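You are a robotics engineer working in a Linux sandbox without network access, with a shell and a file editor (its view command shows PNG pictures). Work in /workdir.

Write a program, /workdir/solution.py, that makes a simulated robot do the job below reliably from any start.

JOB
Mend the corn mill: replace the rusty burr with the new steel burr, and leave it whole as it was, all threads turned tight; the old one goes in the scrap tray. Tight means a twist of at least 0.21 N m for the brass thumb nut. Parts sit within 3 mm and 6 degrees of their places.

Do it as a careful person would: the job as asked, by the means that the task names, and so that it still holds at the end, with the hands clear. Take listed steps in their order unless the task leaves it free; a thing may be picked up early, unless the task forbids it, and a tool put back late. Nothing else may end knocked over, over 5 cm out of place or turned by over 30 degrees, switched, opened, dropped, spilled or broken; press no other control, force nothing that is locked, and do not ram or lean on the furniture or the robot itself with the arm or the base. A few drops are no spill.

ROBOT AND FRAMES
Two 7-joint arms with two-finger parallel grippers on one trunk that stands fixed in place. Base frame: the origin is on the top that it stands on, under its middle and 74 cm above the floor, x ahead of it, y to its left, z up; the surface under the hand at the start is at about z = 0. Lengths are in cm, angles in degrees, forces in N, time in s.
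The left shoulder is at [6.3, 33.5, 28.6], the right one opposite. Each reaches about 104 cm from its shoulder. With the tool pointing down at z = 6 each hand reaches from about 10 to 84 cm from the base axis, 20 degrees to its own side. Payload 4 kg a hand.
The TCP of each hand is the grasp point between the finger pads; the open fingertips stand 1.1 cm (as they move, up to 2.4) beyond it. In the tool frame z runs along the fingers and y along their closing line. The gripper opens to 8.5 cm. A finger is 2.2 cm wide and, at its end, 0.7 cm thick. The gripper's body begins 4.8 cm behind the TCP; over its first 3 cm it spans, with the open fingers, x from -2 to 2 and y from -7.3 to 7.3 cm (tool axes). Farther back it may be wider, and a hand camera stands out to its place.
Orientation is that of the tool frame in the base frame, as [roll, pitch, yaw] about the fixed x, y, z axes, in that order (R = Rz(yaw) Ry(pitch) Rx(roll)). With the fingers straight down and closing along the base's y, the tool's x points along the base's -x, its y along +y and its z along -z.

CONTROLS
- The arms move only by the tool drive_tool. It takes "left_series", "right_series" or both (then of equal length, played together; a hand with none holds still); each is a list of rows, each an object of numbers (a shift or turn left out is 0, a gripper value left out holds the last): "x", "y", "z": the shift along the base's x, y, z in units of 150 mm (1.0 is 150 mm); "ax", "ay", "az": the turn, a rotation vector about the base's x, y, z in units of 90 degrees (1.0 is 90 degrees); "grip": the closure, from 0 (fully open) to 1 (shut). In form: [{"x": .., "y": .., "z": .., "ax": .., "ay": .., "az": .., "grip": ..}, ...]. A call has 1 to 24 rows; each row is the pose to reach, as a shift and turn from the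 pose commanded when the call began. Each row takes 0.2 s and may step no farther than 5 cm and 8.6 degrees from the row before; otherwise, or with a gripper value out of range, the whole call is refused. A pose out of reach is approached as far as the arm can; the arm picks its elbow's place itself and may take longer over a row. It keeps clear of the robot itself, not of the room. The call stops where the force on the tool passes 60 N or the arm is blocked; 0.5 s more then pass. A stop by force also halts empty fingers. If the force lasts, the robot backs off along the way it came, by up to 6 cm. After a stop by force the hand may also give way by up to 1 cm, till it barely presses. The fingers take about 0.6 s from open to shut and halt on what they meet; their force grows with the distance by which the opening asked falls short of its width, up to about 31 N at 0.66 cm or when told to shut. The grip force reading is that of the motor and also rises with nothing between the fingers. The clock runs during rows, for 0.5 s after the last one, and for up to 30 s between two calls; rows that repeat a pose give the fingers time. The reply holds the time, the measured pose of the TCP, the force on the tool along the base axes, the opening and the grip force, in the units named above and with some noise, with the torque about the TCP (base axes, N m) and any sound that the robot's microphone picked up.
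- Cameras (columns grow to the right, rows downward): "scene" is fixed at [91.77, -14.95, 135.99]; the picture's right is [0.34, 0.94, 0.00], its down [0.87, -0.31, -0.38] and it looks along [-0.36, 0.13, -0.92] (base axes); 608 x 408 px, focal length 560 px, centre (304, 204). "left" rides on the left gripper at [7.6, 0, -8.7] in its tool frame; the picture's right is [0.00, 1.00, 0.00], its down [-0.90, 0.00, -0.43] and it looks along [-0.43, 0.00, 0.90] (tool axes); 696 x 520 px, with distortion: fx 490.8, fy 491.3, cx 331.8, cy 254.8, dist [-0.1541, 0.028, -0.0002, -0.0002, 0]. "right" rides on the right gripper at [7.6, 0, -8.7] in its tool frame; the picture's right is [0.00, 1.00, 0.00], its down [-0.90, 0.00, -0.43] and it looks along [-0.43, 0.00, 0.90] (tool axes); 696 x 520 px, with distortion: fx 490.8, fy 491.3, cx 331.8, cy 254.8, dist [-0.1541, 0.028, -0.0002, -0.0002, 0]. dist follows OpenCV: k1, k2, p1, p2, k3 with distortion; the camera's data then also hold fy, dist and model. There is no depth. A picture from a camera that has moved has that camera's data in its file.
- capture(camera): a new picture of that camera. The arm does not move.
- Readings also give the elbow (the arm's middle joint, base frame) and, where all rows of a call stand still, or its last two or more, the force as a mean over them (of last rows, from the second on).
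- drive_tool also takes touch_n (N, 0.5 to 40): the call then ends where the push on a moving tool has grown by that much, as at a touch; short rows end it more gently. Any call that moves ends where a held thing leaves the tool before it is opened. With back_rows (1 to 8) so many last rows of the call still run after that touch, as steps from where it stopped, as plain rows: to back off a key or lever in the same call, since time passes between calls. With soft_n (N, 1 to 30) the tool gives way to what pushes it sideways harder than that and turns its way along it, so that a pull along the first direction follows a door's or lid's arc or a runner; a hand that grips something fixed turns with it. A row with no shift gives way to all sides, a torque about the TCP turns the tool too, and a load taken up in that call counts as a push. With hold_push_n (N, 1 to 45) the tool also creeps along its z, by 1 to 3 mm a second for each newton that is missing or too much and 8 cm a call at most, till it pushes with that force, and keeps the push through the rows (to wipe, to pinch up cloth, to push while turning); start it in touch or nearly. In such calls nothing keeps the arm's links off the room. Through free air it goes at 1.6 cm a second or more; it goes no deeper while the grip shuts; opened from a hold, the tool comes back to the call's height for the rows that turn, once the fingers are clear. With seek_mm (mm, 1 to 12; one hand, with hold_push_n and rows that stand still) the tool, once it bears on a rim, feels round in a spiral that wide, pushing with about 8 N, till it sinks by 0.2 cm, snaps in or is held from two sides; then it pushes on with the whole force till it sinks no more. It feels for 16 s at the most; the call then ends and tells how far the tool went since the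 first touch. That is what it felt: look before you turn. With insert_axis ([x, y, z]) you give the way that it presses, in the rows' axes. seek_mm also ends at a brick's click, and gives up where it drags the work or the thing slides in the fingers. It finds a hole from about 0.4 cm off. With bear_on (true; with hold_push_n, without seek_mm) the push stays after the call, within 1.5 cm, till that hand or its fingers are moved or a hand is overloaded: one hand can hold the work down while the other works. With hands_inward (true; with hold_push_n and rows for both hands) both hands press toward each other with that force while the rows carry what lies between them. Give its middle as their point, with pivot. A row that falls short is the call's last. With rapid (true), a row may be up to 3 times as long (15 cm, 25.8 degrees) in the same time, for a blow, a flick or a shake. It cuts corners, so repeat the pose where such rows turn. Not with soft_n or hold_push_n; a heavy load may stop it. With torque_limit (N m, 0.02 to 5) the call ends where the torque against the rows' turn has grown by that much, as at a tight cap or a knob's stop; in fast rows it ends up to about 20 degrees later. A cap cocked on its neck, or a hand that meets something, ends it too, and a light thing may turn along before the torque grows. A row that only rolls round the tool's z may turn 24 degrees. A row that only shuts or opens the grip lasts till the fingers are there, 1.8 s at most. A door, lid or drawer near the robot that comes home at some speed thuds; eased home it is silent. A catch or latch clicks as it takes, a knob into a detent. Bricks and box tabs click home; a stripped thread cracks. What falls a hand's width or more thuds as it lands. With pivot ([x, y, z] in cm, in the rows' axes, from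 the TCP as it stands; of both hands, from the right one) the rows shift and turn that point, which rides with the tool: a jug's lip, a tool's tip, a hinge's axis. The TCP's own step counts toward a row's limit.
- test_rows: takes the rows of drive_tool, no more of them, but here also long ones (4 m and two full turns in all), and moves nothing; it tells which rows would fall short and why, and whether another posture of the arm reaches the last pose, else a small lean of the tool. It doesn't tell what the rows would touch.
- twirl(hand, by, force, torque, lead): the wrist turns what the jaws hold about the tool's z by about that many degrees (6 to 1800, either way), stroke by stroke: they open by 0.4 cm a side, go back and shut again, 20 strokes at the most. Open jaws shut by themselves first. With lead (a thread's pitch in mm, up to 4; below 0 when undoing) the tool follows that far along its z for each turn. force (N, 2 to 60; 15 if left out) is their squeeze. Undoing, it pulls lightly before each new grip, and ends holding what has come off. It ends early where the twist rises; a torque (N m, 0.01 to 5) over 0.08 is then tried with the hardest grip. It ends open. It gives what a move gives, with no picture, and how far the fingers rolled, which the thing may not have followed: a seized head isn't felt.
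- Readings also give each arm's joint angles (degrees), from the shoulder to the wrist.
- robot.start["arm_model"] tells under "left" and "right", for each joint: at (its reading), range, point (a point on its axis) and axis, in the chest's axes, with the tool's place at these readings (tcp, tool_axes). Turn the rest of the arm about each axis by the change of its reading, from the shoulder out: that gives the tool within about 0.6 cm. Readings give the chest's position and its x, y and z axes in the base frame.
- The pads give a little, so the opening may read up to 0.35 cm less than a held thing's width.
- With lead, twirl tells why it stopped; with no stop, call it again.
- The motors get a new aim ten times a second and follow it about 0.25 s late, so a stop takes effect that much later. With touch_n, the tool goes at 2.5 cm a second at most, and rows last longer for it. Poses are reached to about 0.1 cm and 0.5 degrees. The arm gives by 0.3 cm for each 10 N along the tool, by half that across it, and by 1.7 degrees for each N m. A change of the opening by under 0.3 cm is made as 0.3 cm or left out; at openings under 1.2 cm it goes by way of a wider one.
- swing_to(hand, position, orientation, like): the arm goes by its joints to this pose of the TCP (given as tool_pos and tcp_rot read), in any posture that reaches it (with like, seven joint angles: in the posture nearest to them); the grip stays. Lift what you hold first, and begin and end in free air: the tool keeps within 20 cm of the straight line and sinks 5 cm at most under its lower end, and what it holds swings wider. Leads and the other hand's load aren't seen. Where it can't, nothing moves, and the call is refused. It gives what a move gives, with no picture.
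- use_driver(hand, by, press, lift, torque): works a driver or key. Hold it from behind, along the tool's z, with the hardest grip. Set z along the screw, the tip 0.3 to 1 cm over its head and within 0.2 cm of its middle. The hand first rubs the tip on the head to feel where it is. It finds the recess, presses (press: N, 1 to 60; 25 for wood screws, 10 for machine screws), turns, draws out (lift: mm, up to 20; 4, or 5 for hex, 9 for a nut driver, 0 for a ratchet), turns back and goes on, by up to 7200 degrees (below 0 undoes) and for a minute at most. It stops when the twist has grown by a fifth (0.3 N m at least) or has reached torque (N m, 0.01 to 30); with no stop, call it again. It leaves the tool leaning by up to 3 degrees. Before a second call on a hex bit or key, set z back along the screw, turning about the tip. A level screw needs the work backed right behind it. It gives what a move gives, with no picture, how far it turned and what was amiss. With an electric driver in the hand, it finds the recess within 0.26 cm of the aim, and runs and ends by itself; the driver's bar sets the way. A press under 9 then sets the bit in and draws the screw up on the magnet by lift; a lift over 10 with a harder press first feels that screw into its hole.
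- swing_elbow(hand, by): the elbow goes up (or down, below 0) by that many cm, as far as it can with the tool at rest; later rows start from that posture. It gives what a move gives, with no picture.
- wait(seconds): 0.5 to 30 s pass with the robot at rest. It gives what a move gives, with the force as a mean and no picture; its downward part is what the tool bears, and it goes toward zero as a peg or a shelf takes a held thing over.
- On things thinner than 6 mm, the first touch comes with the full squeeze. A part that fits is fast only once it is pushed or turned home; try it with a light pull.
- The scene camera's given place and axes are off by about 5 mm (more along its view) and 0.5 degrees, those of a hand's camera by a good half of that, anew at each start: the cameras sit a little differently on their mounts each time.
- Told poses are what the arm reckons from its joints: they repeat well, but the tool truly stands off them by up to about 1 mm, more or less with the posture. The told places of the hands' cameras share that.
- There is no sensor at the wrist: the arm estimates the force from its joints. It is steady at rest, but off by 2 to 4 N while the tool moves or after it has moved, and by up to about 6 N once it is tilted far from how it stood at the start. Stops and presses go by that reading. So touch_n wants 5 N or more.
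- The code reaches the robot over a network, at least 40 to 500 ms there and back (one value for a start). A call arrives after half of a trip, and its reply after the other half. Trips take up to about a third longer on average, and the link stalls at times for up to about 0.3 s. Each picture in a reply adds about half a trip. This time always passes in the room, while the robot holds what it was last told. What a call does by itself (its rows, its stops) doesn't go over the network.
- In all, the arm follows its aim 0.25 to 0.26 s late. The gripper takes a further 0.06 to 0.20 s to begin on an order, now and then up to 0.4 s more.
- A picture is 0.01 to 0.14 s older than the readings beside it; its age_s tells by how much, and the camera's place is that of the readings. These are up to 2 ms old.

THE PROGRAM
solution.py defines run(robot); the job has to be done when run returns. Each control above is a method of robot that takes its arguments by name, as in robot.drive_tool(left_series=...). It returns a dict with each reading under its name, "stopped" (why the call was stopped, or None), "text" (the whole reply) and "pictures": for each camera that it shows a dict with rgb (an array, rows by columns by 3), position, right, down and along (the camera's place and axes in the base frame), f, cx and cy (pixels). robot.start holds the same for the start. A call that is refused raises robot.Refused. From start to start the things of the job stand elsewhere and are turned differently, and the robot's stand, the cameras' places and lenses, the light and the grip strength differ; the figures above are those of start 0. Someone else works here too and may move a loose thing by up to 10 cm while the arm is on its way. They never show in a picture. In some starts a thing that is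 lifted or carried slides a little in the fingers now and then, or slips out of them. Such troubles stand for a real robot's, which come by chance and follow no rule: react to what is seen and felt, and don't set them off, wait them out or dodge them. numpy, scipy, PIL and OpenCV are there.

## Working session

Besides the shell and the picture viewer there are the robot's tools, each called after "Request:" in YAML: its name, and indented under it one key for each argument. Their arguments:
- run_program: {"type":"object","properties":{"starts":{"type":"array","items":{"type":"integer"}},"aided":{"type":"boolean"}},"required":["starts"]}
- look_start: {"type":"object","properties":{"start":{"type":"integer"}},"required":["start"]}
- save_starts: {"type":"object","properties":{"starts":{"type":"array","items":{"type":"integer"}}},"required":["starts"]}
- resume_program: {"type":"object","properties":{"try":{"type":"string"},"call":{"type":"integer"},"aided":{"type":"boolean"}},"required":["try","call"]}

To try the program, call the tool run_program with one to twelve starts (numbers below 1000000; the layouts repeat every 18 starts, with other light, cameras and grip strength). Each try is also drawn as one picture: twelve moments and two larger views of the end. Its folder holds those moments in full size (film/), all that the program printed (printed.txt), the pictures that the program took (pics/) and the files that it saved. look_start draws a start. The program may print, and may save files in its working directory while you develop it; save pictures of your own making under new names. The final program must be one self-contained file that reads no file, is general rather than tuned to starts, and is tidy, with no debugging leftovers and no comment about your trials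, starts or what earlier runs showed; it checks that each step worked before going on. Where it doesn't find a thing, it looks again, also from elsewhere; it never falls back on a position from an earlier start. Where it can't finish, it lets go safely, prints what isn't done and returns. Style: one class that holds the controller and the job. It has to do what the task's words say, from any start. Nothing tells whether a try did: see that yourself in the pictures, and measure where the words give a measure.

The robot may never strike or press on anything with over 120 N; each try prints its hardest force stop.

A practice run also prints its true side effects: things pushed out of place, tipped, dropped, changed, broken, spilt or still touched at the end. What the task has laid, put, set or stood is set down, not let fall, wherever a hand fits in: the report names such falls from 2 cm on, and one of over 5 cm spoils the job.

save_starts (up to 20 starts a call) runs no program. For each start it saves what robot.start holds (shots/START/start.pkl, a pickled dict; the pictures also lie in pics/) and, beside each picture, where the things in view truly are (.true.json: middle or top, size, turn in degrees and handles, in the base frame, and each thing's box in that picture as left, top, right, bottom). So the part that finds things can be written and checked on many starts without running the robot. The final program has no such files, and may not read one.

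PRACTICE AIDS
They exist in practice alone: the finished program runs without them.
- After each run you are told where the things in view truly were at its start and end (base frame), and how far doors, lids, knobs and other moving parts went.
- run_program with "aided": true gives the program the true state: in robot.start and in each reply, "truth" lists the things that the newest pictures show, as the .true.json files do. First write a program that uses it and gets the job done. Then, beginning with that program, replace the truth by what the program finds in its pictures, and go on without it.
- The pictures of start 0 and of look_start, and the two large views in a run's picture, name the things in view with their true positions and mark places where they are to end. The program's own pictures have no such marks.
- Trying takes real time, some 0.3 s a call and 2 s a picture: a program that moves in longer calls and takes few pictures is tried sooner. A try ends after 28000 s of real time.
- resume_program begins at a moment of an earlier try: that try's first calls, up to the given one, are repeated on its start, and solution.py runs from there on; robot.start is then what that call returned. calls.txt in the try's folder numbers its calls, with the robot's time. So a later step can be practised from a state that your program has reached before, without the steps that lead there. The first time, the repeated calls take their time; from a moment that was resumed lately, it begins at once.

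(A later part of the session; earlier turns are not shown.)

```bash
cd /workdir; python3 -c "
import pickle, numpy as np, cv2
for cam in ['left','right']:
    ims=[]
    for s in range(18):
        d=pickle.load(open(f'shots/{s}/start.pkl','rb'))
        im=np.array(d['pictures'][cam]['rgb']).copy()
        im=cv2.resize(im,(348,260),interpolation=cv2.INTER_AREA)
        cv2.putText(im,str(s),(5,25),0,1,(255,0,0),2)
        ims.append(im)
        if cam=='left': print(s,d['left_tcp_rot'],d['right_tcp_rot'],d['left_joint angles'],d['right_joint angles'],[ (c,d['pictures'][c]['rgb'].shape,d['pictures'][c]['f'],d['pictures'][c].get('dist')) for c in ['left','right','scene']])
    g=np.vstack([np.hstack(ims[r*5:r*5+5]+([np.zeros_like(ims[0])]*2 if r==3 else [])) for r in range(4)])
    cv2.imwrite(f'view/{cam}s.png',g[:,:,::-1])
"
```

```text
0 [180.0, -0.1, 180.0] [180.0, 0.0, -180.0] [28.9, -2.4, 1.5, 91.8, 0.0, 90.7, 152.6] [32.6, 8.9, -4.8, 73.0, 0.8, 98.1, 142.7] [('left', (520, 696, 3), 490.8, array([-0.1541,  0.028 , -0.0002, -0.0002,  0.    ])), ('right', (520, 696, 3), 490.8, array([-0.1541,  0.028 , -0.0002, -0.0002,  0.    ])), ('scene', (408, 608, 3), 560.5, None)]
1 [180.0, 0.0, 180.0] [-179.9, 0.0, 179.9] [55.9, 27.8, 14.2, 40.4, -7.2, 112.3, 134.1] [101.3, -34.3, 51.0, 93.3, 27.5, 107.9, 133.2] [('left', (520, 696, 3), 490.8, array([-0.1541,  0.028 , -0.0002, -0.0002,  0.    ])), ('right', (520, 696, 3), 490.8, array([-0.1541,  0.028 , -0.0002, -0.0002,  0.    ])), ('scene', (408, 608, 3), 421.9, None)]
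2 [-180.0, 0.0, 180.0] [180.0, 0.0, 180.0] [27.7, -2.3, 0.3, 88.4, 0.0, 93.9, 152.6] [6.9, 19.7, -30.7, 80.0, 10.0, 83.0, 142.6] [('left', (520, 696, 3), 490.8, array([-0.1541,  0.028 , -0.0002, -0.0002,  0.    ])), ('right', (520, 696, 3), 490.8, array([-0.1541,  0.028 , -0.0002, -0.0002,  0.    ])), ('scene', (408, 608, 3), 462.4, None)]
3 [-179.9, 0.0, -180.0] [-180.0, 0.0, -180.0] [-17.8, 16.3, -53.2, 82.6, 13.0, 87.4, 145.2] [32.6, 4.6, -0.4, 77.8, 0.0, 97.7, 147.0] [('left', (520, 696, 3), 490.8, array([-0.1541,  0.028 , -0.0002, -0.0002,  0.    ])), ('right', (520, 696, 3), 490.8, array([-0.1541,  0.028 , -0.0002, -0.0002,  0.    ])), ('scene', (408, 608, 3), 449.3, None)]
4 [-179.9, 0.0, 180.0] [-180.0, 0.0, 179.9] [34.6, 29.8, -9.9, 54.2, 4.9, 96.3, 137.3] [26.3, 13.3, 62.4, 84.8, -11.8, 89.0, -144.4] [('left', (520, 696, 3), 490.8, array([-0.1541,  0.028 , -0.0002, -0.0002,  0.    ])), ('right', (520, 696, 3), 490.8, array([-0.1541,  0.028 , -0.0002, -0.0002,  0.    ])), ('scene', (408, 608, 3), 376.0, None)]
5 [180.0, 0.0, 179.9] [180.0, 0.1, -179.9] [52.7, 27.5, 0.4, 64.9, -0.2, 87.5, 127.7] [1.7, 3.8, 23.6, 85.4, -1.5, 91.1, -158.1] [('left', (520, 696, 3), 490.8, array([-0.1541,  0.028 , -0.0002, -0.0002,  0.    ])), ('right', (520, 696, 3), 490.8, array([-0.1541,  0.028 , -0.0002, -0.0002,  0.    ])), ('scene', (408, 608, 3), 560.5, None)]
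6 [-179.9, 0.0, -180.0] [-179.9, 0.0, -180.0] [35.4, 28.2, -3.7, 46.8, 1.7, 105.0, 141.8] [45.7, 13.4, 73.5, 77.5, -12.9, 98.4, -154.5] [('left', (520, 696, 3), 490.8, array([-0.1541,  0.028 , -0.0002, -0.0002,  0.    ])), ('right', (520, 696, 3), 490.8, array([-0.1541,  0.028 , -0.0002, -0.0002,  0.    ])), ('scene', (408, 608, 3), 533.1, None)]
7 [-179.9, 0.1, -180.0] [180.0, 0.0, 179.9] [45.3, 21.9, -1.8, 51.8, 0.7, 106.2, 133.2] [-0.7, 1.3, 27.3, 78.9, -0.6, 100.0, -152.2] [('left', (520, 696, 3), 490.8, array([-0.1541,  0.028 , -0.0002, -0.0002,  0.    ])), ('right', (520, 696, 3), 490.8, array([-0.1541,  0.028 , -0.0002, -0.0002,  0.    ])), ('scene', (408, 608, 3), 513.6, None)]
8 [-179.9, 0.0, -180.0] [180.0, 0.0, 180.0] [42.9, 22.6, -6.4, 48.8, 2.6, 108.6, 132.0] [3.0, 7.7, 33.7, 86.3, -4.3, 87.3, -149.3] [('left', (520, 696, 3), 490.8, array([-0.1541,  0.028 , -0.0002, -0.0002,  0.    ])), ('right', (520, 696, 3), 490.8, array([-0.1541,  0.028 , -0.0002, -0.0002,  0.    ])), ('scene', (408, 608, 3), 560.5, None)]
9 [-180.0, 0.1, -180.0] [-180.0, 0.0, 180.0] [46.0, 38.3, -1.1, 41.4, 0.7, 100.3, 133.3] [2.8, 7.7, 33.6, 85.2, -4.2, 88.4, -149.3] [('left', (520, 696, 3), 490.8, array([-0.1541,  0.028 , -0.0002, -0.0002,  0.    ])), ('right', (520, 696, 3), 490.8, array([-0.1541,  0.028 , -0.0002, -0.0002,  0.    ])), ('scene', (408, 608, 3), 560.5, None)]
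10 [-180.0, 0.0, 180.0] [-179.9, 0.0, -179.9] [40.7, 37.5, -10.3, 34.6, 6.6, 108.2, 133.2] [43.0, 11.8, 76.9, 74.6, -11.6, 102.4, -148.8] [('left', (520, 696, 3), 490.8, array([-0.1541,  0.028 , -0.0002, -0.0002,  0.    ])), ('right', (520, 696, 3), 490.8, array([-0.1541,  0.028 , -0.0002, -0.0002,  0.    ])), ('scene', (408, 608, 3), 560.5, None)]
11 [-180.0, 0.0, 180.0] [180.0, 0.0, -180.0] [49.0, 33.6, 13.3, 50.3, -7.4, 96.7, 141.2] [1.1, 7.0, 32.8, 84.8, -3.8, 89.3, -148.5] [('left', (520, 696, 3), 490.8, array([-0.1541,  0.028 , -0.0002, -0.0002,  0.    ])), ('right', (520, 696, 3), 490.8, array([-0.1541,  0.028 , -0.0002, -0.0002,  0.    ])), ('scene', (408, 608, 3), 440.1, None)]
12 [180.0, 0.0, -180.0] [180.0, 0.0, 180.0] [48.8, 37.5, 11.6, 37.0, -7.3, 106.0, 138.4] [-2.2, 5.8, 31.2, 88.4, -3.0, 86.6, -146.6] [('left', (520, 696, 3), 490.8, array([-0.1541,  0.028 , -0.0002, -0.0002,  0.    ])), ('right', (520, 696, 3), 490.8, array([-0.1541,  0.028 , -0.0002, -0.0002,  0.    ])), ('scene', (408, 608, 3), 560.5, None)]
13 [-179.9, 0.0, -180.0] [179.9, 0.0, 180.0] [43.1, 37.0, -5.8, 43.5, 3.6, 99.6, 132.8] [72.3, -18.2, 33.9, 89.6, 10.4, 105.4, 143.1] [('left', (520, 696, 3), 490.8, array([-0.1541,  0.028 , -0.0002, -0.0002,  0.    ])), ('right', (520, 696, 3), 490.8, array([-0.1541,  0.028 , -0.0002, -0.0002,  0.    ])), ('scene', (408, 608, 3), 413.0, None)]
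14 [180.0, -0.1, 180.0] [-180.0, 0.0, -180.0] [39.4, 34.4, -8.0, 44.5, 4.6, 101.4, 134.8] [97.1, -31.3, 54.5, 98.0, 25.5, 100.4, 138.0] [('left', (520, 696, 3), 490.8, array([-0.1541,  0.028 , -0.0002, -0.0002,  0.    ])), ('right', (520, 696, 3), 490.8, array([-0.1541,  0.028 , -0.0002, -0.0002,  0.    ])), ('scene', (408, 608, 3), 426.9, None)]
15 [180.0, 0.0, -180.0] [180.0, -0.1, -180.0] [35.2, 27.9, -5.3, 53.0, 2.5, 99.1, 140.5] [-19.4, -1.8, -1.9, 87.9, -0.1, 94.0, -162.5] [('left', (520, 696, 3), 490.8, array([-0.1541,  0.028 , -0.0002, -0.0002,  0.    ])), ('right', (520, 696, 3), 490.8, array([-0.1541,  0.028 , -0.0002, -0.0002,  0.    ])), ('scene', (408, 608, 3), 518.1, None)]
16 [180.0, 0.2, -180.0] [-180.0, 0.0, 180.0] [25.8, 2.9, -5.9, 77.7, 0.4, 99.3, 148.4] [34.1, 0.9, 4.5, 79.2, -0.1, 99.9, 150.4] [('left', (520, 696, 3), 490.8, array([-0.1541,  0.028 , -0.0002, -0.0002,  0.    ])), ('right', (520, 696, 3), 490.8, array([-0.1541,  0.028 , -0.0002, -0.0002,  0.    ])), ('scene', (408, 608, 3), 467.8, None)]
17 [-180.0, 0.0, 179.8] [-180.0, 0.0, -180.0] [38.3, 32.0, -6.7, 51.0, 3.6, 97.1, 136.6] [101.9, -31.5, 59.9, 102.4, 26.9, 94.1, 135.9] [('left', (520, 696, 3), 490.8, array([-0.1541,  0.028 , -0.0002, -0.0002,  0.    ])), ('right', (520, 696, 3), 490.8, array([-0.1541,  0.028 , -0.0002, -0.0002,  0.    ])), ('scene', (408, 608, 3), 560.5, None)]
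```

View /workdir/view/lefts.png

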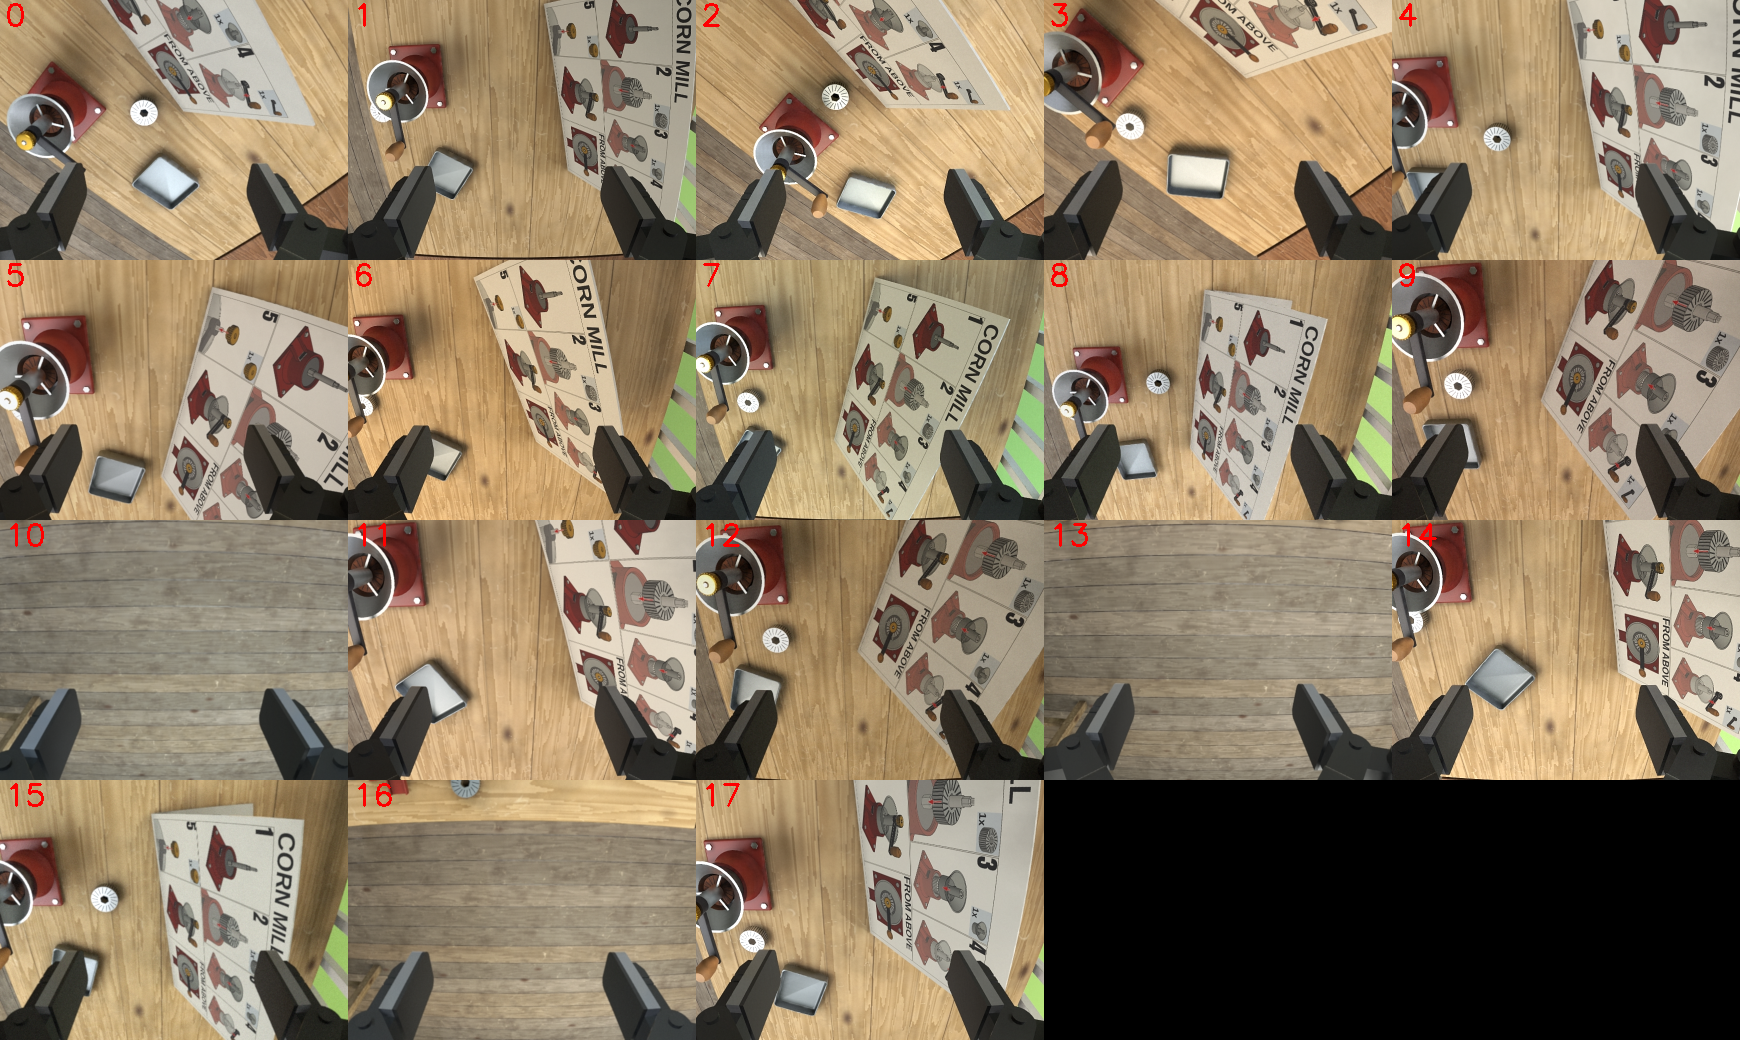

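View /workdir/view/rights.png

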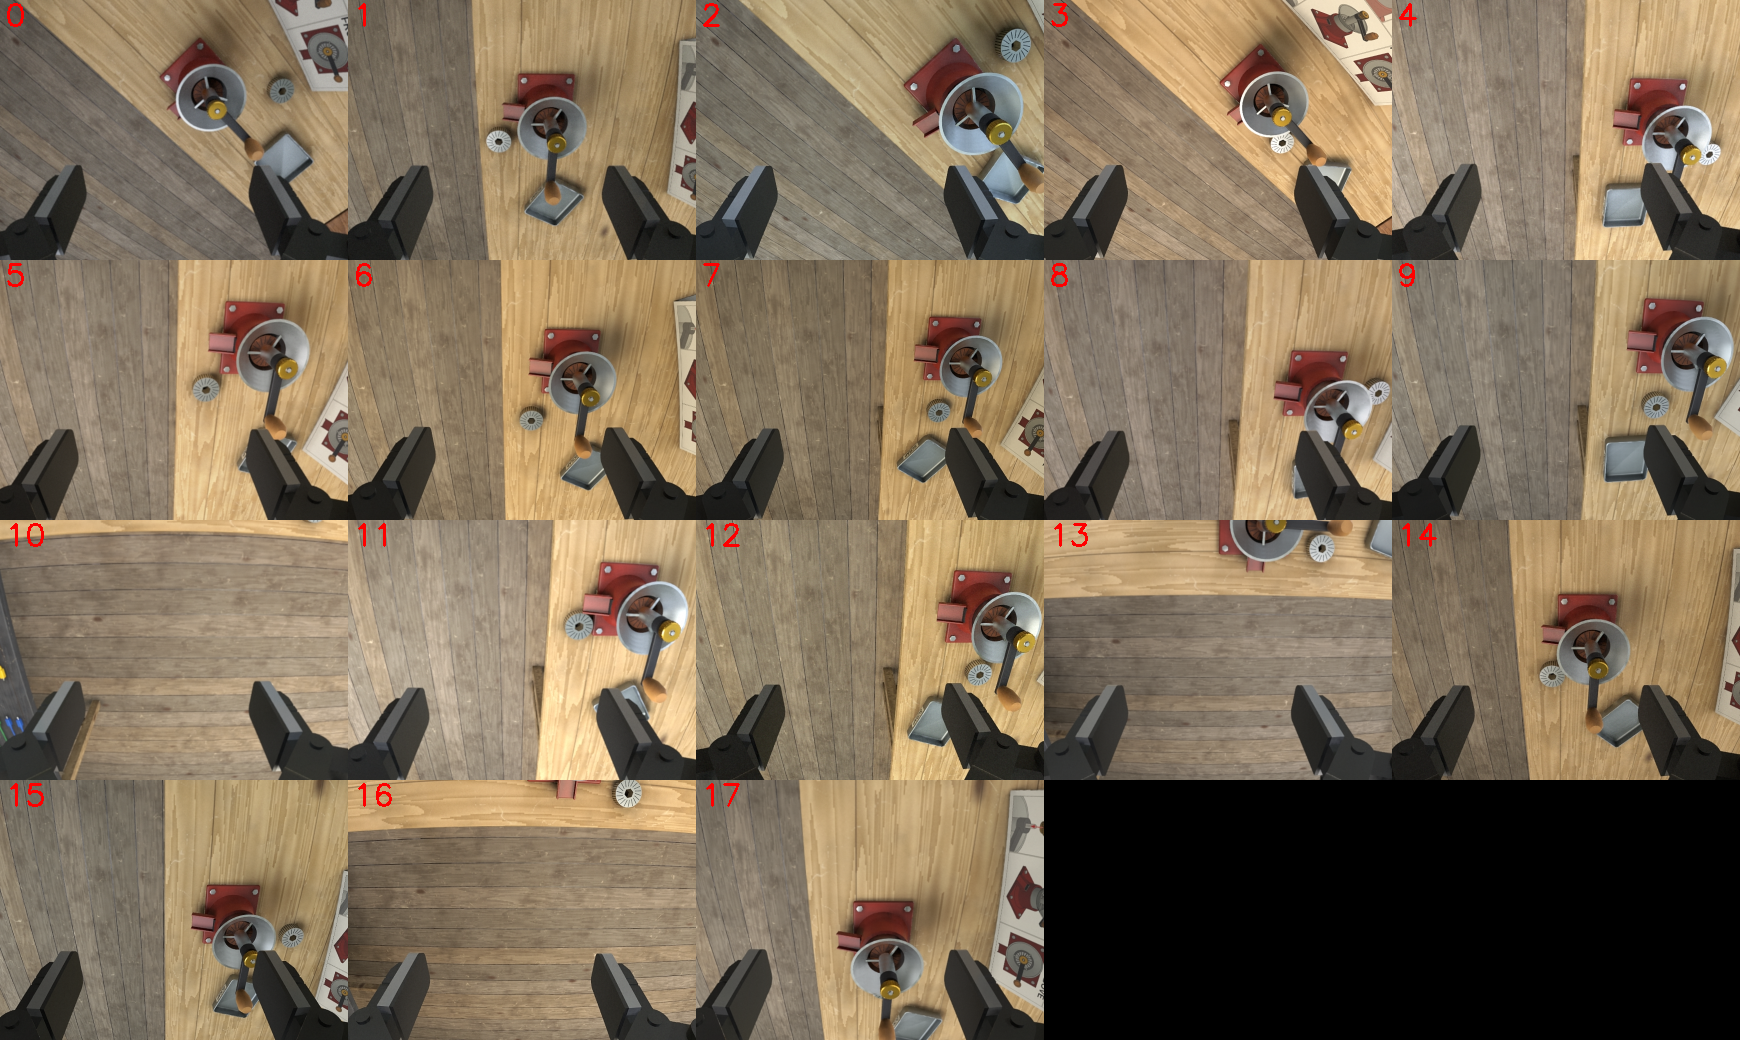

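```bash
cd /workdir; mkdir -p dev; cat > dev/base.py <<'EOF'
import numpy as np, cv2, pickle
from scipy.spatial.transform import Rotation as Rot
CAM_P=np.array([7.6,0,-8.7]); CAM_R=np.array([[0,1,0],[-0.903,0,-0.4297],[-0.4297,0,0.903]]).T
def down(yaw):
    return Rot.from_euler('xyz',[180,0,180+yaw],degrees=True).as_matrix()
class Dev:
    def __init__(s,robot):
        s.r=robot; s.last=robot.start; s.n=0
    def pose(s,h):
        return np.array(s.last[h+'_tool_pos'],float), Rot.from_euler('xyz',s.last[h+'_tcp_rot'],degrees=True).as_matrix()
    def call(s,name,**k):
        rep=getattr(s.r,name)(**k)
        if 'left_tool_pos' in rep: s.last=rep
        return rep
    def show(s,h,tag=''):
        l=s.last
        print(tag,'t',l['t'],l[h+'_tool_pos'],l[h+'_tcp_rot'],'F',l[h+'_force'],'M',l[h+'_moment'],'w',l[h+'_gripper_width'],'g',l[h+'_grasp_force'],'J',l[h+'_joint angles'],l['stopped'])
    def move(s,h,p=None,R=None,grip=None,step=4.0,astep=8.0,hold=0,**kw):
        p0,R0=s.pose(h)
        p=p0 if p is None else np.array(p,float); R=R0 if R is None else R
        d=p-p0; rv=Rot.from_matrix(R@R0.T).as_rotvec(degrees=True)
        n=int(max(1,np.ceil(np.linalg.norm(d)/step),np.ceil(np.linalg.norm(rv)/astep)))
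        done=0
        while done<n:
            m=min(24-hold,n-done); rows=[]
            for i in range(1,m+1):
                a=d*i/n/15; b=rv*i/n/90
                row=dict(x=a[0],y=a[1],z=a[2],ax=b[0],ay=b[1],az=b[2])
                if grip is not None: row['grip']=grip
                rows.append({k:float(v) for k,v in row.items()})
            done+=m
            if done==n: rows+= [rows[-1]]*hold
            rep=s.call('drive_tool',**{h+'_series':rows},**kw)
            if rep['stopped']: break
        return rep
    def rel(s,h,d=(0,0,0),rv=(0,0,0),n=1,grip=None,hold=0,**kw):
        rows=[]
        for i in range(1,n+1):
            a=np.array(d,float)*i/n/15; b=np.array(rv,float)*i/n/90
            row=dict(x=a[0],y=a[1],z=a[2],ax=b[0],ay=b[1],az=b[2])
            if grip is not None: row['grip']=grip
            rows.append({k:float(v) for k,v in row.items()})
        rows+=[rows[-1]]*hold
        return s.call('drive_tool',**{h+'_series':rows},**kw)
    def grip(s,h,g):
        return s.call('drive_tool',**{h+'_series':[dict(grip=float(g))]})
    def swing(s,h,p,R,**k):
        return s.call('swing_to',hand=h,position=[float(x) for x in p],orientation=[float(x) for x in Rot.from_matrix(R).as_euler('xyz',degrees=True)],**k)
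    def cap(s,cam,tag=''):
        rep=s.call('capture',camera=cam)
        pic=rep['pictures'][cam]
        d=dict(pic); d['rep']={k:v for k,v in s.last.items() if k not in('pictures',)}; d['truth']=rep.get('truth')
        pickle.dump(d,open(f'cap_{s.n:02d}_{tag}.pkl','wb')); s.n+=1
        return pic
    def cam_pose(s,eye,target,updir=(0,0,1),flip=False):
        a=np.array(target,float)-eye; a/=np.linalg.norm(a)
        r=np.cross(a,updir); r/=np.linalg.norm(r); d=np.cross(a,r)
        if flip: r,d=-r,-d
        C=np.array([r,d,a]).T
        R=C@CAM_R.T
        return np.array(eye)-R@CAM_P, R
def truth(rep):
    T={}
    t=rep.get('truth')
    if isinstance(t,dict): t=t.get('things',t)
    for x in t: T[x['name']]=x
    return T
EOF
cat > dev/e1.py <<'EOF'
def run(robot):
    D=Dev(robot)
    print(robot.start.keys()); print(robot.start.get('truth'))
    print([a for a in dir(robot) if not a.startswith('_')])
    M=np.array([43,-27,0.])
    # right hand: views of the mill
    r=D.move('right',[43,-27,30],down(0)); print(r['text']); print(r.keys(), r['pictures'].keys())
    D.cap('right','top30')
    D.move('right',[43,-27,23],down(0)); D.show('right'); r=D.cap('right','top23')
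    D.move('right',[43,-27,30],down(0))
    # camera straight above
    p,R=D.cam_pose(M+[0,0,36],M,updir=(-1,0,0)); D.move('right',p,R); D.show('right'); D.cap('right','above')
    D.move('right',[43,-40,34],down(0))
    for az,el,dist in [(-90,35,26),(-90,15,26),(-130,25,26)]:
        t=M+[0,0,10]
        e=t+dist*np.array([np.cos(np.radians(az))*np.cos(np.radians(el)),np.sin(np.radians(az))*np.cos(np.radians(el)),np.sin(np.radians(el))])
        p,R=D.cam_pose(e,t)
        try:
            D.swing('right',p,R); D.show('right'); D.cap('right',f'side{az}_{el}')
        except robot.Refused as ex: print('refused',ex)
    # leaflet
    c=np.array([47.0,11,14.]); n=np.array([np.sin(np.radians(12))*0.85,-0.85*np.cos(np.radians(12)),0.52]); u=np.array([np.cos(np.radians(12)),np.sin(np.radians(12)),0])
    for k,(off,dist) in enumerate([(0,36),(-10,25),(10,25)]):
        p,R=D.cam_pose(c+off*u+n*dist+[0,0,8],c+off*u+[0,0,-2],flip=True)
        try:
            D.swing('left',p,R); D.show('left'); D.cap('left',f'leaf{k}')
        except robot.Refused as ex: print('refused',ex)
EOF
cat dev/base.py dev/e1.py > solution.py
```

```text
(no output)
```

Request:
run_program:
  starts: [1]
  aided: true

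```text
start 1: the program ran to its end; ended at 20 s after 17 calls; force stops 0; side effects: none; picture: runs/002_start1/film.png
truly, at the start (base frame, cm): steel burr middle [50.7, -37.2, 1.1], turned 46.0 degrees; mill hopper middle [43.0, -27.0, 10.0], turned 0.0 degrees; mill crank middle [47.9, -27.0, 16.7], turned 0.0 degrees; brass thumb nut middle [43.0, -27.0, 16.5], turned 0.0 degrees; rusty burr middle [43.0, -27.0, 7.3], turned 0.0 degrees; scrap top [69.5, -23.3, 0.4], turned -31.0 degrees; leaflet middle [46.1, 15.1, 13.3], turned 12.0 degrees
truly, at the end (base frame, cm): steel burr middle [50.7, -37.2, 1.1], turned 46.0 degrees; mill hopper middle [43.0, -27.0, 10.0], turned 0.0 degrees; mill crank middle [47.9, -27.0, 16.7], turned 0.0 degrees; brass thumb nut middle [43.0, -27.0, 16.5], turned 0.0 degrees; rusty burr middle [43.0, -27.0, 7.3], turned 0.0 degrees; scrap top [69.5, -23.3, 0.4], turned -31.0 degrees; leaflet middle [46.1, 15.1, 13.3], turned 12.0 degrees; scrap tray middle [69.5, -23.3, 1.3], turned -31.0 degrees
ot_top_z': [15.6, 17.4]}, {'name': 'rusty burr', 'centre': [43.0, -27.0, 7.3], 'size': [5.5, 5.6, 2.2], 'yaw': 0.0, 'tilt': 0, 'foot_top_z': [6.2, 8.4]}, {'name': 'scrap', 'top': [69.5, -23.3, 0.4], 'size': [12.4, 10.4], 'yaw': -31.0}, {'name': 'leaflet', 'centre': [46.1, 15.1, 13.3], 'size': [42.0, 19.3, 26.5], 'yaw': 12.0, 'tilt': 0, 'foot_top_z': [0.0, 26.5]}]
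['Refused', 'start']
t: 1.7
left_tool_pos: [37.36, -4.45, 46.64]
left_tcp_rot: [180.0, 0.0, 180.0]
left_force: [0.0, -0.1, 0.2]
left_moment: [0.01, 0.01, 0.0]
left_gripper_width: 8.53
left_grasp_force: 0.0
left_joint angles: [55.9, 27.8, 14.2, 40.5, -7.2, 112.3, 134.1]
left_elbow: [17.58, 17.0, 65.7]
right_tool_pos: [42.96, -26.98, 29.95]
right_tcp_rot: [-179.9, -0.1, 179.9]
right_force: [0.0, 0.9, 0.7]
right_moment: [-0.27, 0.0, 0.06]
right_gripper_width: 8.53
right_grasp_force: 0.1
right_joint angles: [130.6, -37.1, 85.0, 98.3, 37.1, 86.5, 130.3]
right_elbow: [23.09, -51.18, 62.5]
right joints allow a turn about the tool's z of: [340.0, -70.0]
chest position: [-0.01, -0.01, 28.58]
chest axes: [[1.0, 0.0001, 0.0], [-0.0001, 1.0, 0.0], [0.0, 0.0, 1.0]]
dict_keys(['stopped', 'text', 't', 'left_tool_pos', 'left_tcp_rot', 'left_force', 'left_moment', 'left_gripper_width', 'left_grasp_force', 'left_joint angles', 'left_elbow', 'right_tool_pos', 'right_tcp_rot', 'right_force', 'right_moment', 'right_gripper_width', 'right_grasp_force', 'right_joint angles', 'right_elbow', "right joints allow a turn about the tool's z of", 'chest position', 'chest axes', 'truth', 'pictures']) dict_keys([])
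 t 2.9 [42.99, -27.03, 23.06] [-179.9, 0.0, 179.9] F [2.1, 0.7, -1.7] M [-0.17, 0.23, 0.0] w 8.53 g 0.1 J [132.9, -41.4, 90.1, 107.1, 42.7, 77.3, 125.6] None
 t 6.0 [46.13, -27.08, 25.01] [-179.8, -25.6, 179.7] F [0.0, 1.5, -1.2] M [-0.22, -0.02, 0.11] w 8.53 g 0.2 J [150.9, -54.9, 102.4, 75.5, 35.5, 107.3, 135.3] None
 t 11.4 [42.96, -41.01, 15.95] [179.7, -80.4, 90.3] F [0.5, -0.3, -0.7] M [-0.04, -0.16, 0.41] w 8.53 g 0.1 J [97.4, -89.9, 106.2, 88.3, 7.2, 82.0, 105.2] None
refused it found no way there; nothing moved
 t 14.3 [33.51, -38.35, 13.47] [30.0, -89.6, -159.8] F [4.0, 1.1, -1.6] M [0.09, -0.27, 0.63] w 8.53 g 0.0 J [58.1, -96.6, 124.8, 129.1, 0.9, 40.9, 124.9] None
refused it found no way there; nothing moved
 t 20.1 [39.6, -2.2, 28.96] [180.0, 17.3, -78.0] F [-1.7, -0.6, 0.1] M [0.09, -0.19, -0.06] w 8.53 g 0.1 J [63.6, 38.3, 26.5, 59.9, -5.6, 98.8, 37.5] None
refused it found no way there; nothing moved
```

```bash
cd /workdir; ls -R runs/002_start1 | head -60; cat runs/002_start1/calls.txt; head -c 1500 runs/002_start1/printed.txt; ls
```

```text
runs/002_start1:
calls.txt
cap_00_top30.pkl
cap_01_top23.pkl
cap_02_above.pkl
cap_03_side-90_35.pkl
cap_04_side-130_25.pkl
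cap_05_leaf1.pkl
film
film.png
pics
printed.txt
solution.py

runs/002_start1/film:
00_0s.png
01_0s.png
02_6s.png
03_6s.png
04_6s.png
05_11s.png
06_11s.png
07_20s.png
08_20s.png
09_20s.png
10_20s.png
11_20s.png

runs/002_start1/pics:
000_left.json
000_left.png
000_right.json
000_right.png
000_scene.json
000_scene.png
002_right.json
002_right.png
004_right.json
004_right.png
008_right.json
008_right.png
012_right.json
012_right.png
015_right.json
015_right.png
019_left.json
019_left.png
1 1.7 s drive_tool
2 1.8 s capture
3 2.9 s drive_tool
4 3.0 s capture
5 3.9 s drive_tool
6 6.0 s drive_tool
7 6.1 s capture
8 7.7 s drive_tool
9 11.4 s swing_to
10 11.4 s capture
11 14.3 s swing_to
12 14.4 s capture
13 20.1 s swing_to
14 20.1 s capture
dict_keys(['stopped', 'text', 't', 'left_tool_pos', 'left_tcp_rot', 'left_force', 'left_moment', 'left_gripper_width', 'left_grasp_force', 'left_joint angles', 'left_elbow', 'right_tool_pos', 'right_tcp_rot', 'right_force', 'right_moment', 'right_gripper_width', 'right_grasp_force', 'right_joint angles', 'right_elbow', 'chest position', 'chest axes', 'truth', 'pictures', 'arm_model'])
[{'name': 'steel burr', 'centre': [50.7, -37.2, 1.1], 'size': [5.5, 5.6, 2.2], 'yaw': 46.0, 'tilt': 0, 'foot_top_z': [0.0, 2.2]}, {'name': 'mill hopper', 'centre': [43.0, -27.0, 10.0], 'size': [12.4, 12.4, 7.6], 'yaw': 0.0, 'tilt': 0, 'foot_top_z': [6.2, 13.9]}, {'name': 'mill crank', 'centre': [47.9, -27.0, 16.7], 'size': [12.6, 2.8, 5.4], 'yaw': 0.0, 'tilt': 0, 'foot_top_z': [14.0, 19.4]}, {'name': 'brass thumb nut', 'centre': [43.0, -27.0, 16.5], 'size': [3.1, 3.1, 1.8], 'yaw': 0.0, 'tilt': 0, 'foot_top_z': [15.6, 17.4]}, {'name': 'rusty burr', 'centre': [43.0, -27.0, 7.3], 'size': [5.5, 5.6, 2.2], 'yaw': 0.0, 'tilt': 0, 'foot_top_z': [6.2, 8.4]}, {'name': 'scrap',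 'top': [69.5, -23.3, 0.4], 'size': [12.4, 10.4], 'yaw': -31.0}, {'name': 'leaflet', 'centre': [46.1, 15.1, 13.3], 'size': [42.0, 19.3, 26.5], 'yaw': 12.0, 'tilt': 0, 'foot_top_z': [0.0, 26.5]}]
['Refused', 'start']
t: 1.7
left_tool_pos: [37.36, -4.45, 46.64]
left_tcp_rot: [180.0, 0.0, 180.0]
left_force: [0.0, -0.1, 0.2]
left_moment: [0.01, 0.01, 0.0]
left_gripper_width: 8.53
left_grasp_force: 0.0
left_joint angles: [55.9, 27.8, 14.dev
pics
runs
shots
solution.py
start0
view
```

```bash
cd /workdir; cat > dev/mont.py <<'EOF'
import sys,cv2,numpy as np
# usage: mont.py out cols scale files...
out,cols,sc=sys.argv[1],int(sys.argv[2]),float(sys.argv[3])
ims=[]
for f in sys.argv[4:]:
    im=cv2.imread(f); im=cv2.resize(im,None,fx=sc,fy=sc,interpolation=cv2.INTER_CUBIC if sc>1 else cv2.INTER_AREA)
    cv2.putText(im,'/'.join(f.split('/')[-3:])[-32:],(5,18),0,0.55,(0,255,255),2); ims.append(im)
H=max(i.shape[0] for i in ims); W=max(i.shape[1] for i in ims)
ims=[cv2.copyMakeBorder(i,0,H-i.shape[0],0,W-i.shape[1],0) for i in ims]
while len(ims)%cols: ims.append(np.zeros_like(ims[0]))
cv2.imwrite(out,np.vstack([np.hstack(ims[i:i+cols]) for i in range(0,len(ims),cols)]))
EOF
cd runs/002_start1/pics; python3 /workdir/dev/mont.py /workdir/view/a.png 2 1.3 002_right.png 004_right.png 008_right.png 012_right.png 015_right.png 019_left.png
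```

```text
(no output)
```

View /workdir/view/a.png

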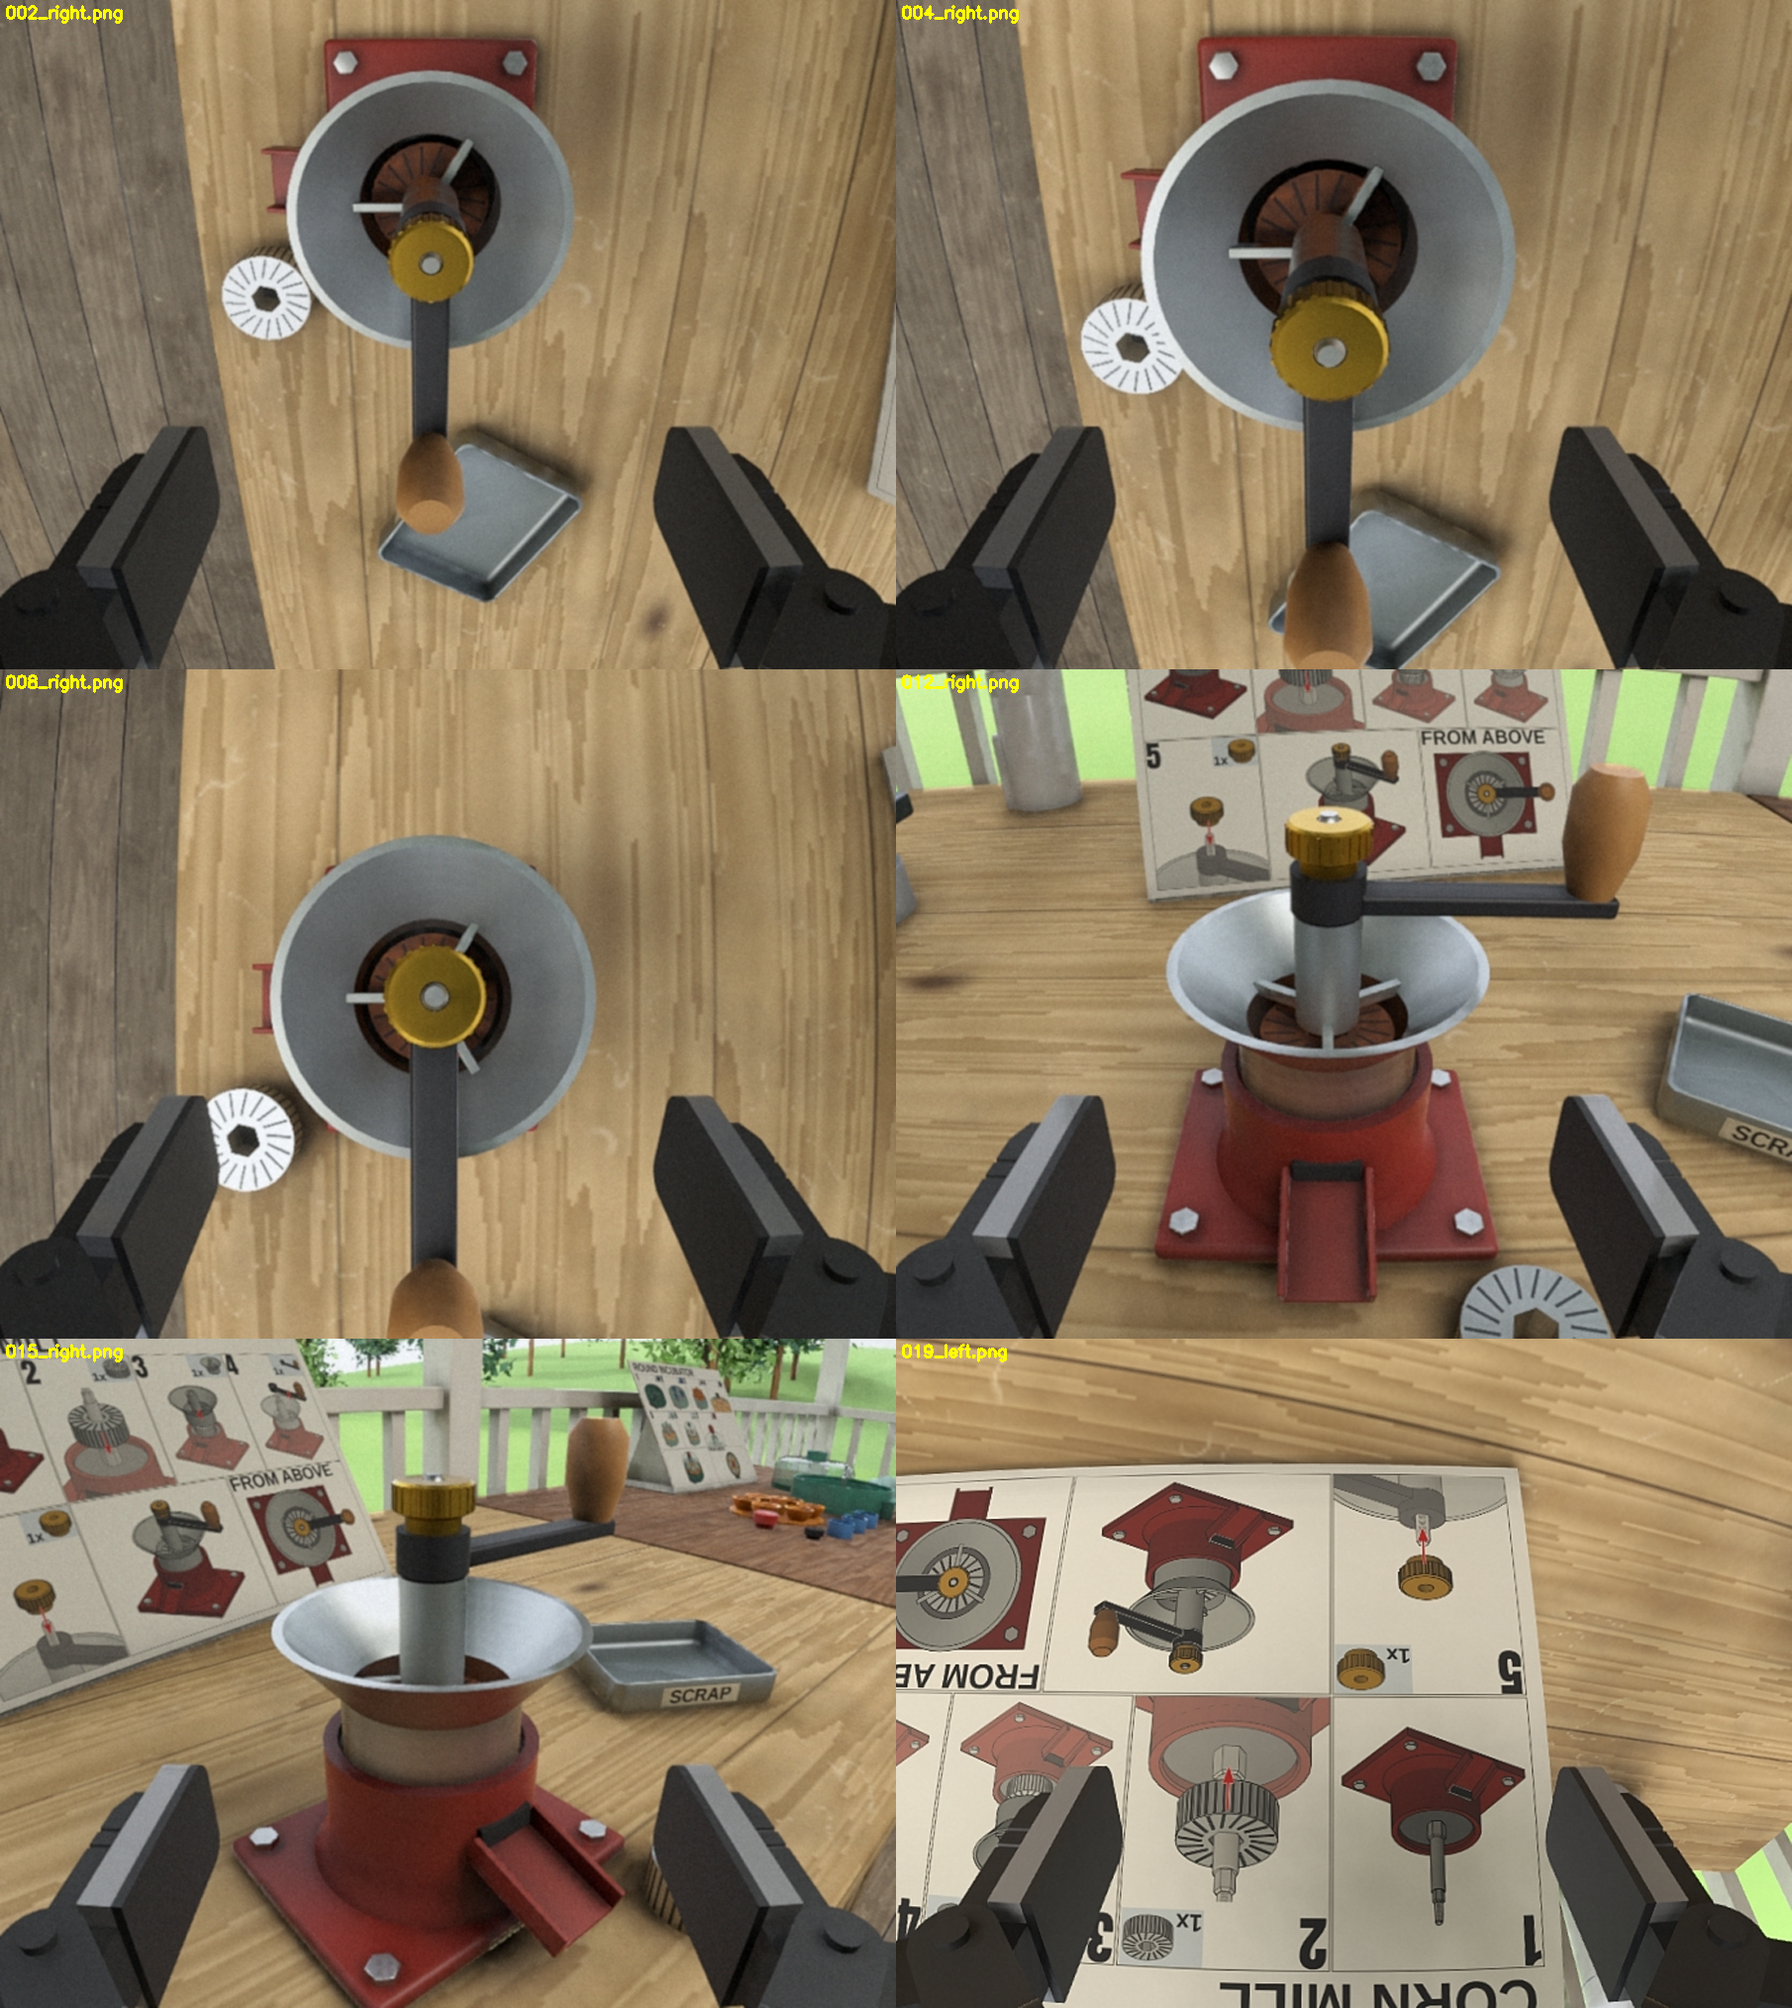

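```bash
cd /workdir; cat > dev/e2.py <<'EOF'
def run(robot):
    D=Dev(robot); h='right'
    M=np.array([43,-27,0.])
    # views for calibration
    for k,(dx,dy,z,yaw) in enumerate([(0,0,26,0),(0,0,26,-50),(0,0,26,-100),(0,0,26,-150),(0,0,26,50),(0,0,34,0)]):
        D.move(h,M+[dx,dy,z],down(yaw),hold=1); D.show(h); D.cap(h,f'cal{k}')
    for g in (0.2,0.4,0.6,0.8,1.0,0.45):
        D.grip(h,g); D.show(h,f'grip {g}'); D.cap(h,f'g{g}')
    D.move(h,M+[0,0,22],down(0),hold=1)
    D.move(h,M+[0,0,18.5],down(0),hold=1,step=1); D.show(h); D.cap(h,'atnut')
    r=D.call('twirl',hand=h,by=-1800,force=25,lead=-1.25); print(r['text']); print(truth(r).get('brass thumb nut'))
    D.cap(h,'twirled'); print(truth(D.last).get('brass thumb nut'))
EOF
cat dev/base.py dev/e2.py > solution.py
```

```text
(no output)
```

Request:
run_program:
  starts: [1]
  aided: true

```text
start 1: the program ran to its end; ended at 27 s after 29 calls; force stops 0; side effects: none; picture: runs/003_start1/film.png
truly, at the start (base frame, cm): steel burr middle [50.7, -37.2, 1.1], turned 46.0 degrees; mill hopper middle [43.0, -27.0, 10.0], turned 0.0 degrees; mill crank middle [47.9, -27.0, 16.7], turned 0.0 degrees; brass thumb nut middle [43.0, -27.0, 16.5], turned 0.0 degrees; rusty burr middle [43.0, -27.0, 7.3], turned 0.0 degrees; scrap top [69.5, -23.3, 0.4], turned -31.0 degrees; leaflet middle [46.1, 15.1, 13.3], turned 12.0 degrees
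truly, at the end (base frame, cm): steel burr middle [50.7, -37.2, 1.1], turned 46.0 degrees; mill hopper middle [43.0, -27.0, 10.0], turned 0.0 degrees; mill crank middle [47.9, -27.0, 16.7], turned 0.0 degrees; brass thumb nut middle [43.0, -27.0, 16.5], turned 0.0 degrees; rusty burr middle [43.0, -27.0, 7.3], turned 0.0 degrees; scrap top [69.5, -23.3, 0.4], turned -31.0 degrees; scrap tray middle [69.5, -23.3, 1.3], turned -31.0 degrees; leaflet middle [46.1, 15.1, 13.3], turned 12.0 degrees
[-0.08, 0.11, -0.02] w 8.53 g 0.3 J [151.4, -14.3, 137.4, 103.4, 10.4, 66.1, -147.5] None
 t 15.9 [43.05, -27.09, 32.16] [179.5, 0.1, -168.1] F [1.4, 0.5, -1.2] M [-0.28, 0.27, -0.01] w 8.53 g 0.1 J [175.5, -9.2, 168.8, 94.0, 1.3, 77.0, -175.0] None
grip 0.2 t 17.1 [43.04, -27.1, 32.13] [179.5, 0.0, -168.1] F [1.4, 0.5, -1.3] M [-0.27, 0.28, -0.01] w 6.85 g 0.1 J [175.4, -9.2, 168.7, 94.0, 1.4, 77.0, -175.0] None
grip 0.4 t 18.3 [43.04, -27.1, 32.13] [179.5, 0.0, -168.1] F [1.4, 0.4, -1.2] M [-0.26, 0.28, 0.0] w 5.12 g 0.1 J [175.4, -9.2, 168.7, 94.0, 1.4, 77.0, -175.0] None
grip 0.6 t 19.4 [43.04, -27.1, 32.13] [179.5, 0.0, -168.1] F [1.4, 0.6, -1.4] M [-0.3, 0.28, -0.01] w 3.45 g 0.0 J [175.4, -9.2, 168.7, 94.0, 1.4, 77.0, -175.0] None
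grip 0.8 t 20.4 [43.04, -27.1, 32.13] [179.5, 0.0, -168.1] F [1.4, 0.5, -1.2] M [-0.28, 0.28, -0.01] w 1.73 g 0.1 J [175.4, -9.2, 168.7, 94.0, 1.4, 77.0, -175.0] None
grip 1.0 t 21.6 [43.04, -27.1, 32.13] [179.5, 0.0, -168.1] F [1.6, 0.5, -1.2] M [-0.28, 0.31, 0.0] w 0.0 g 24.8 J [175.4, -9.2, 168.7, 94.0, 1.4, 77.0, -175.0] None
grip 0.45 t 22.9 [43.04, -27.1, 32.13] [179.5, 0.0, -168.1] F [1.6, 0.3, -1.1] M [-0.26, 0.29, 0.0] w 4.65 g 0.1 J [175.4, -9.2, 168.7, 94.0, 1.4, 77.0, -175.0] None
 t 24.7 [42.96, -27.4, 30.07] [179.0, -0.1, -169.6] F [0.6, 1.7, 0.3] M [-0.53, 0.0, 0.06] w 4.65 g 0.0 J [174.1, -9.9, 168.2, 97.0, 1.1, 73.4, -175.7] None
t: 27.1
left_tool_pos: [37.35, -4.46, 46.63]
left_tcp_rot: [180.0, 0.0, 180.0]
left_force: [0.2, 0.1, -0.1]
left_mean force: [0.11, 0.05, -0.14]
left_moment: [-0.01, 0.03, 0.01]
left_gripper_width: 8.53
left_grasp_force: 0.1
left_joint angles: [55.8, 27.8, 14.2, 40.4, -7.1, 112.3, 134.1]
left_elbow: [17.58, 16.88, 65.69]
right_tool_pos: [42.97, -27.4, 30.07]
right_tcp_rot: [179.0, -0.1, -169.6]
right_force: [0.5, 1.6, 0.5]
right_mean force: [0.34, 1.68, 0.35]
right_moment: [-0.5, -0.02, 0.06]
right_gripper_width: 0.0
right_grasp_force: 24.4
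right_joint angles: [174.1, -9.9, 168.2, 97.0, 1.1, 73.4, -175.7]
right_elbow: [13.29, -31.86, 70.11]
chest position: [-0.01, -0.01, 28.58]
chest axes: [[1.0, 0.0, 0.0], [0.0, 1.0, 0.0], [0.0, 0.0, 1.0]]
fingers rolled: 0.0
strokes: 0
stopped: the jaws are shut, and hold nothing
{'name': 'brass thumb nut', 'centre': [43.0, -27.0, 16.5], 'size': [3.1, 3.1, 1.8], 'yaw': 0.0, 'tilt': 0, 'foot_top_z': [15.6, 17.4]}
{'name': 'brass thumb nut', 'centre': [43.0, -27.0, 16.5], 'size': [3.1, 3.1, 1.8], 'yaw': 0.0, 'tilt': 0, 'foot_top_z': [15.6, 17.4]}
```

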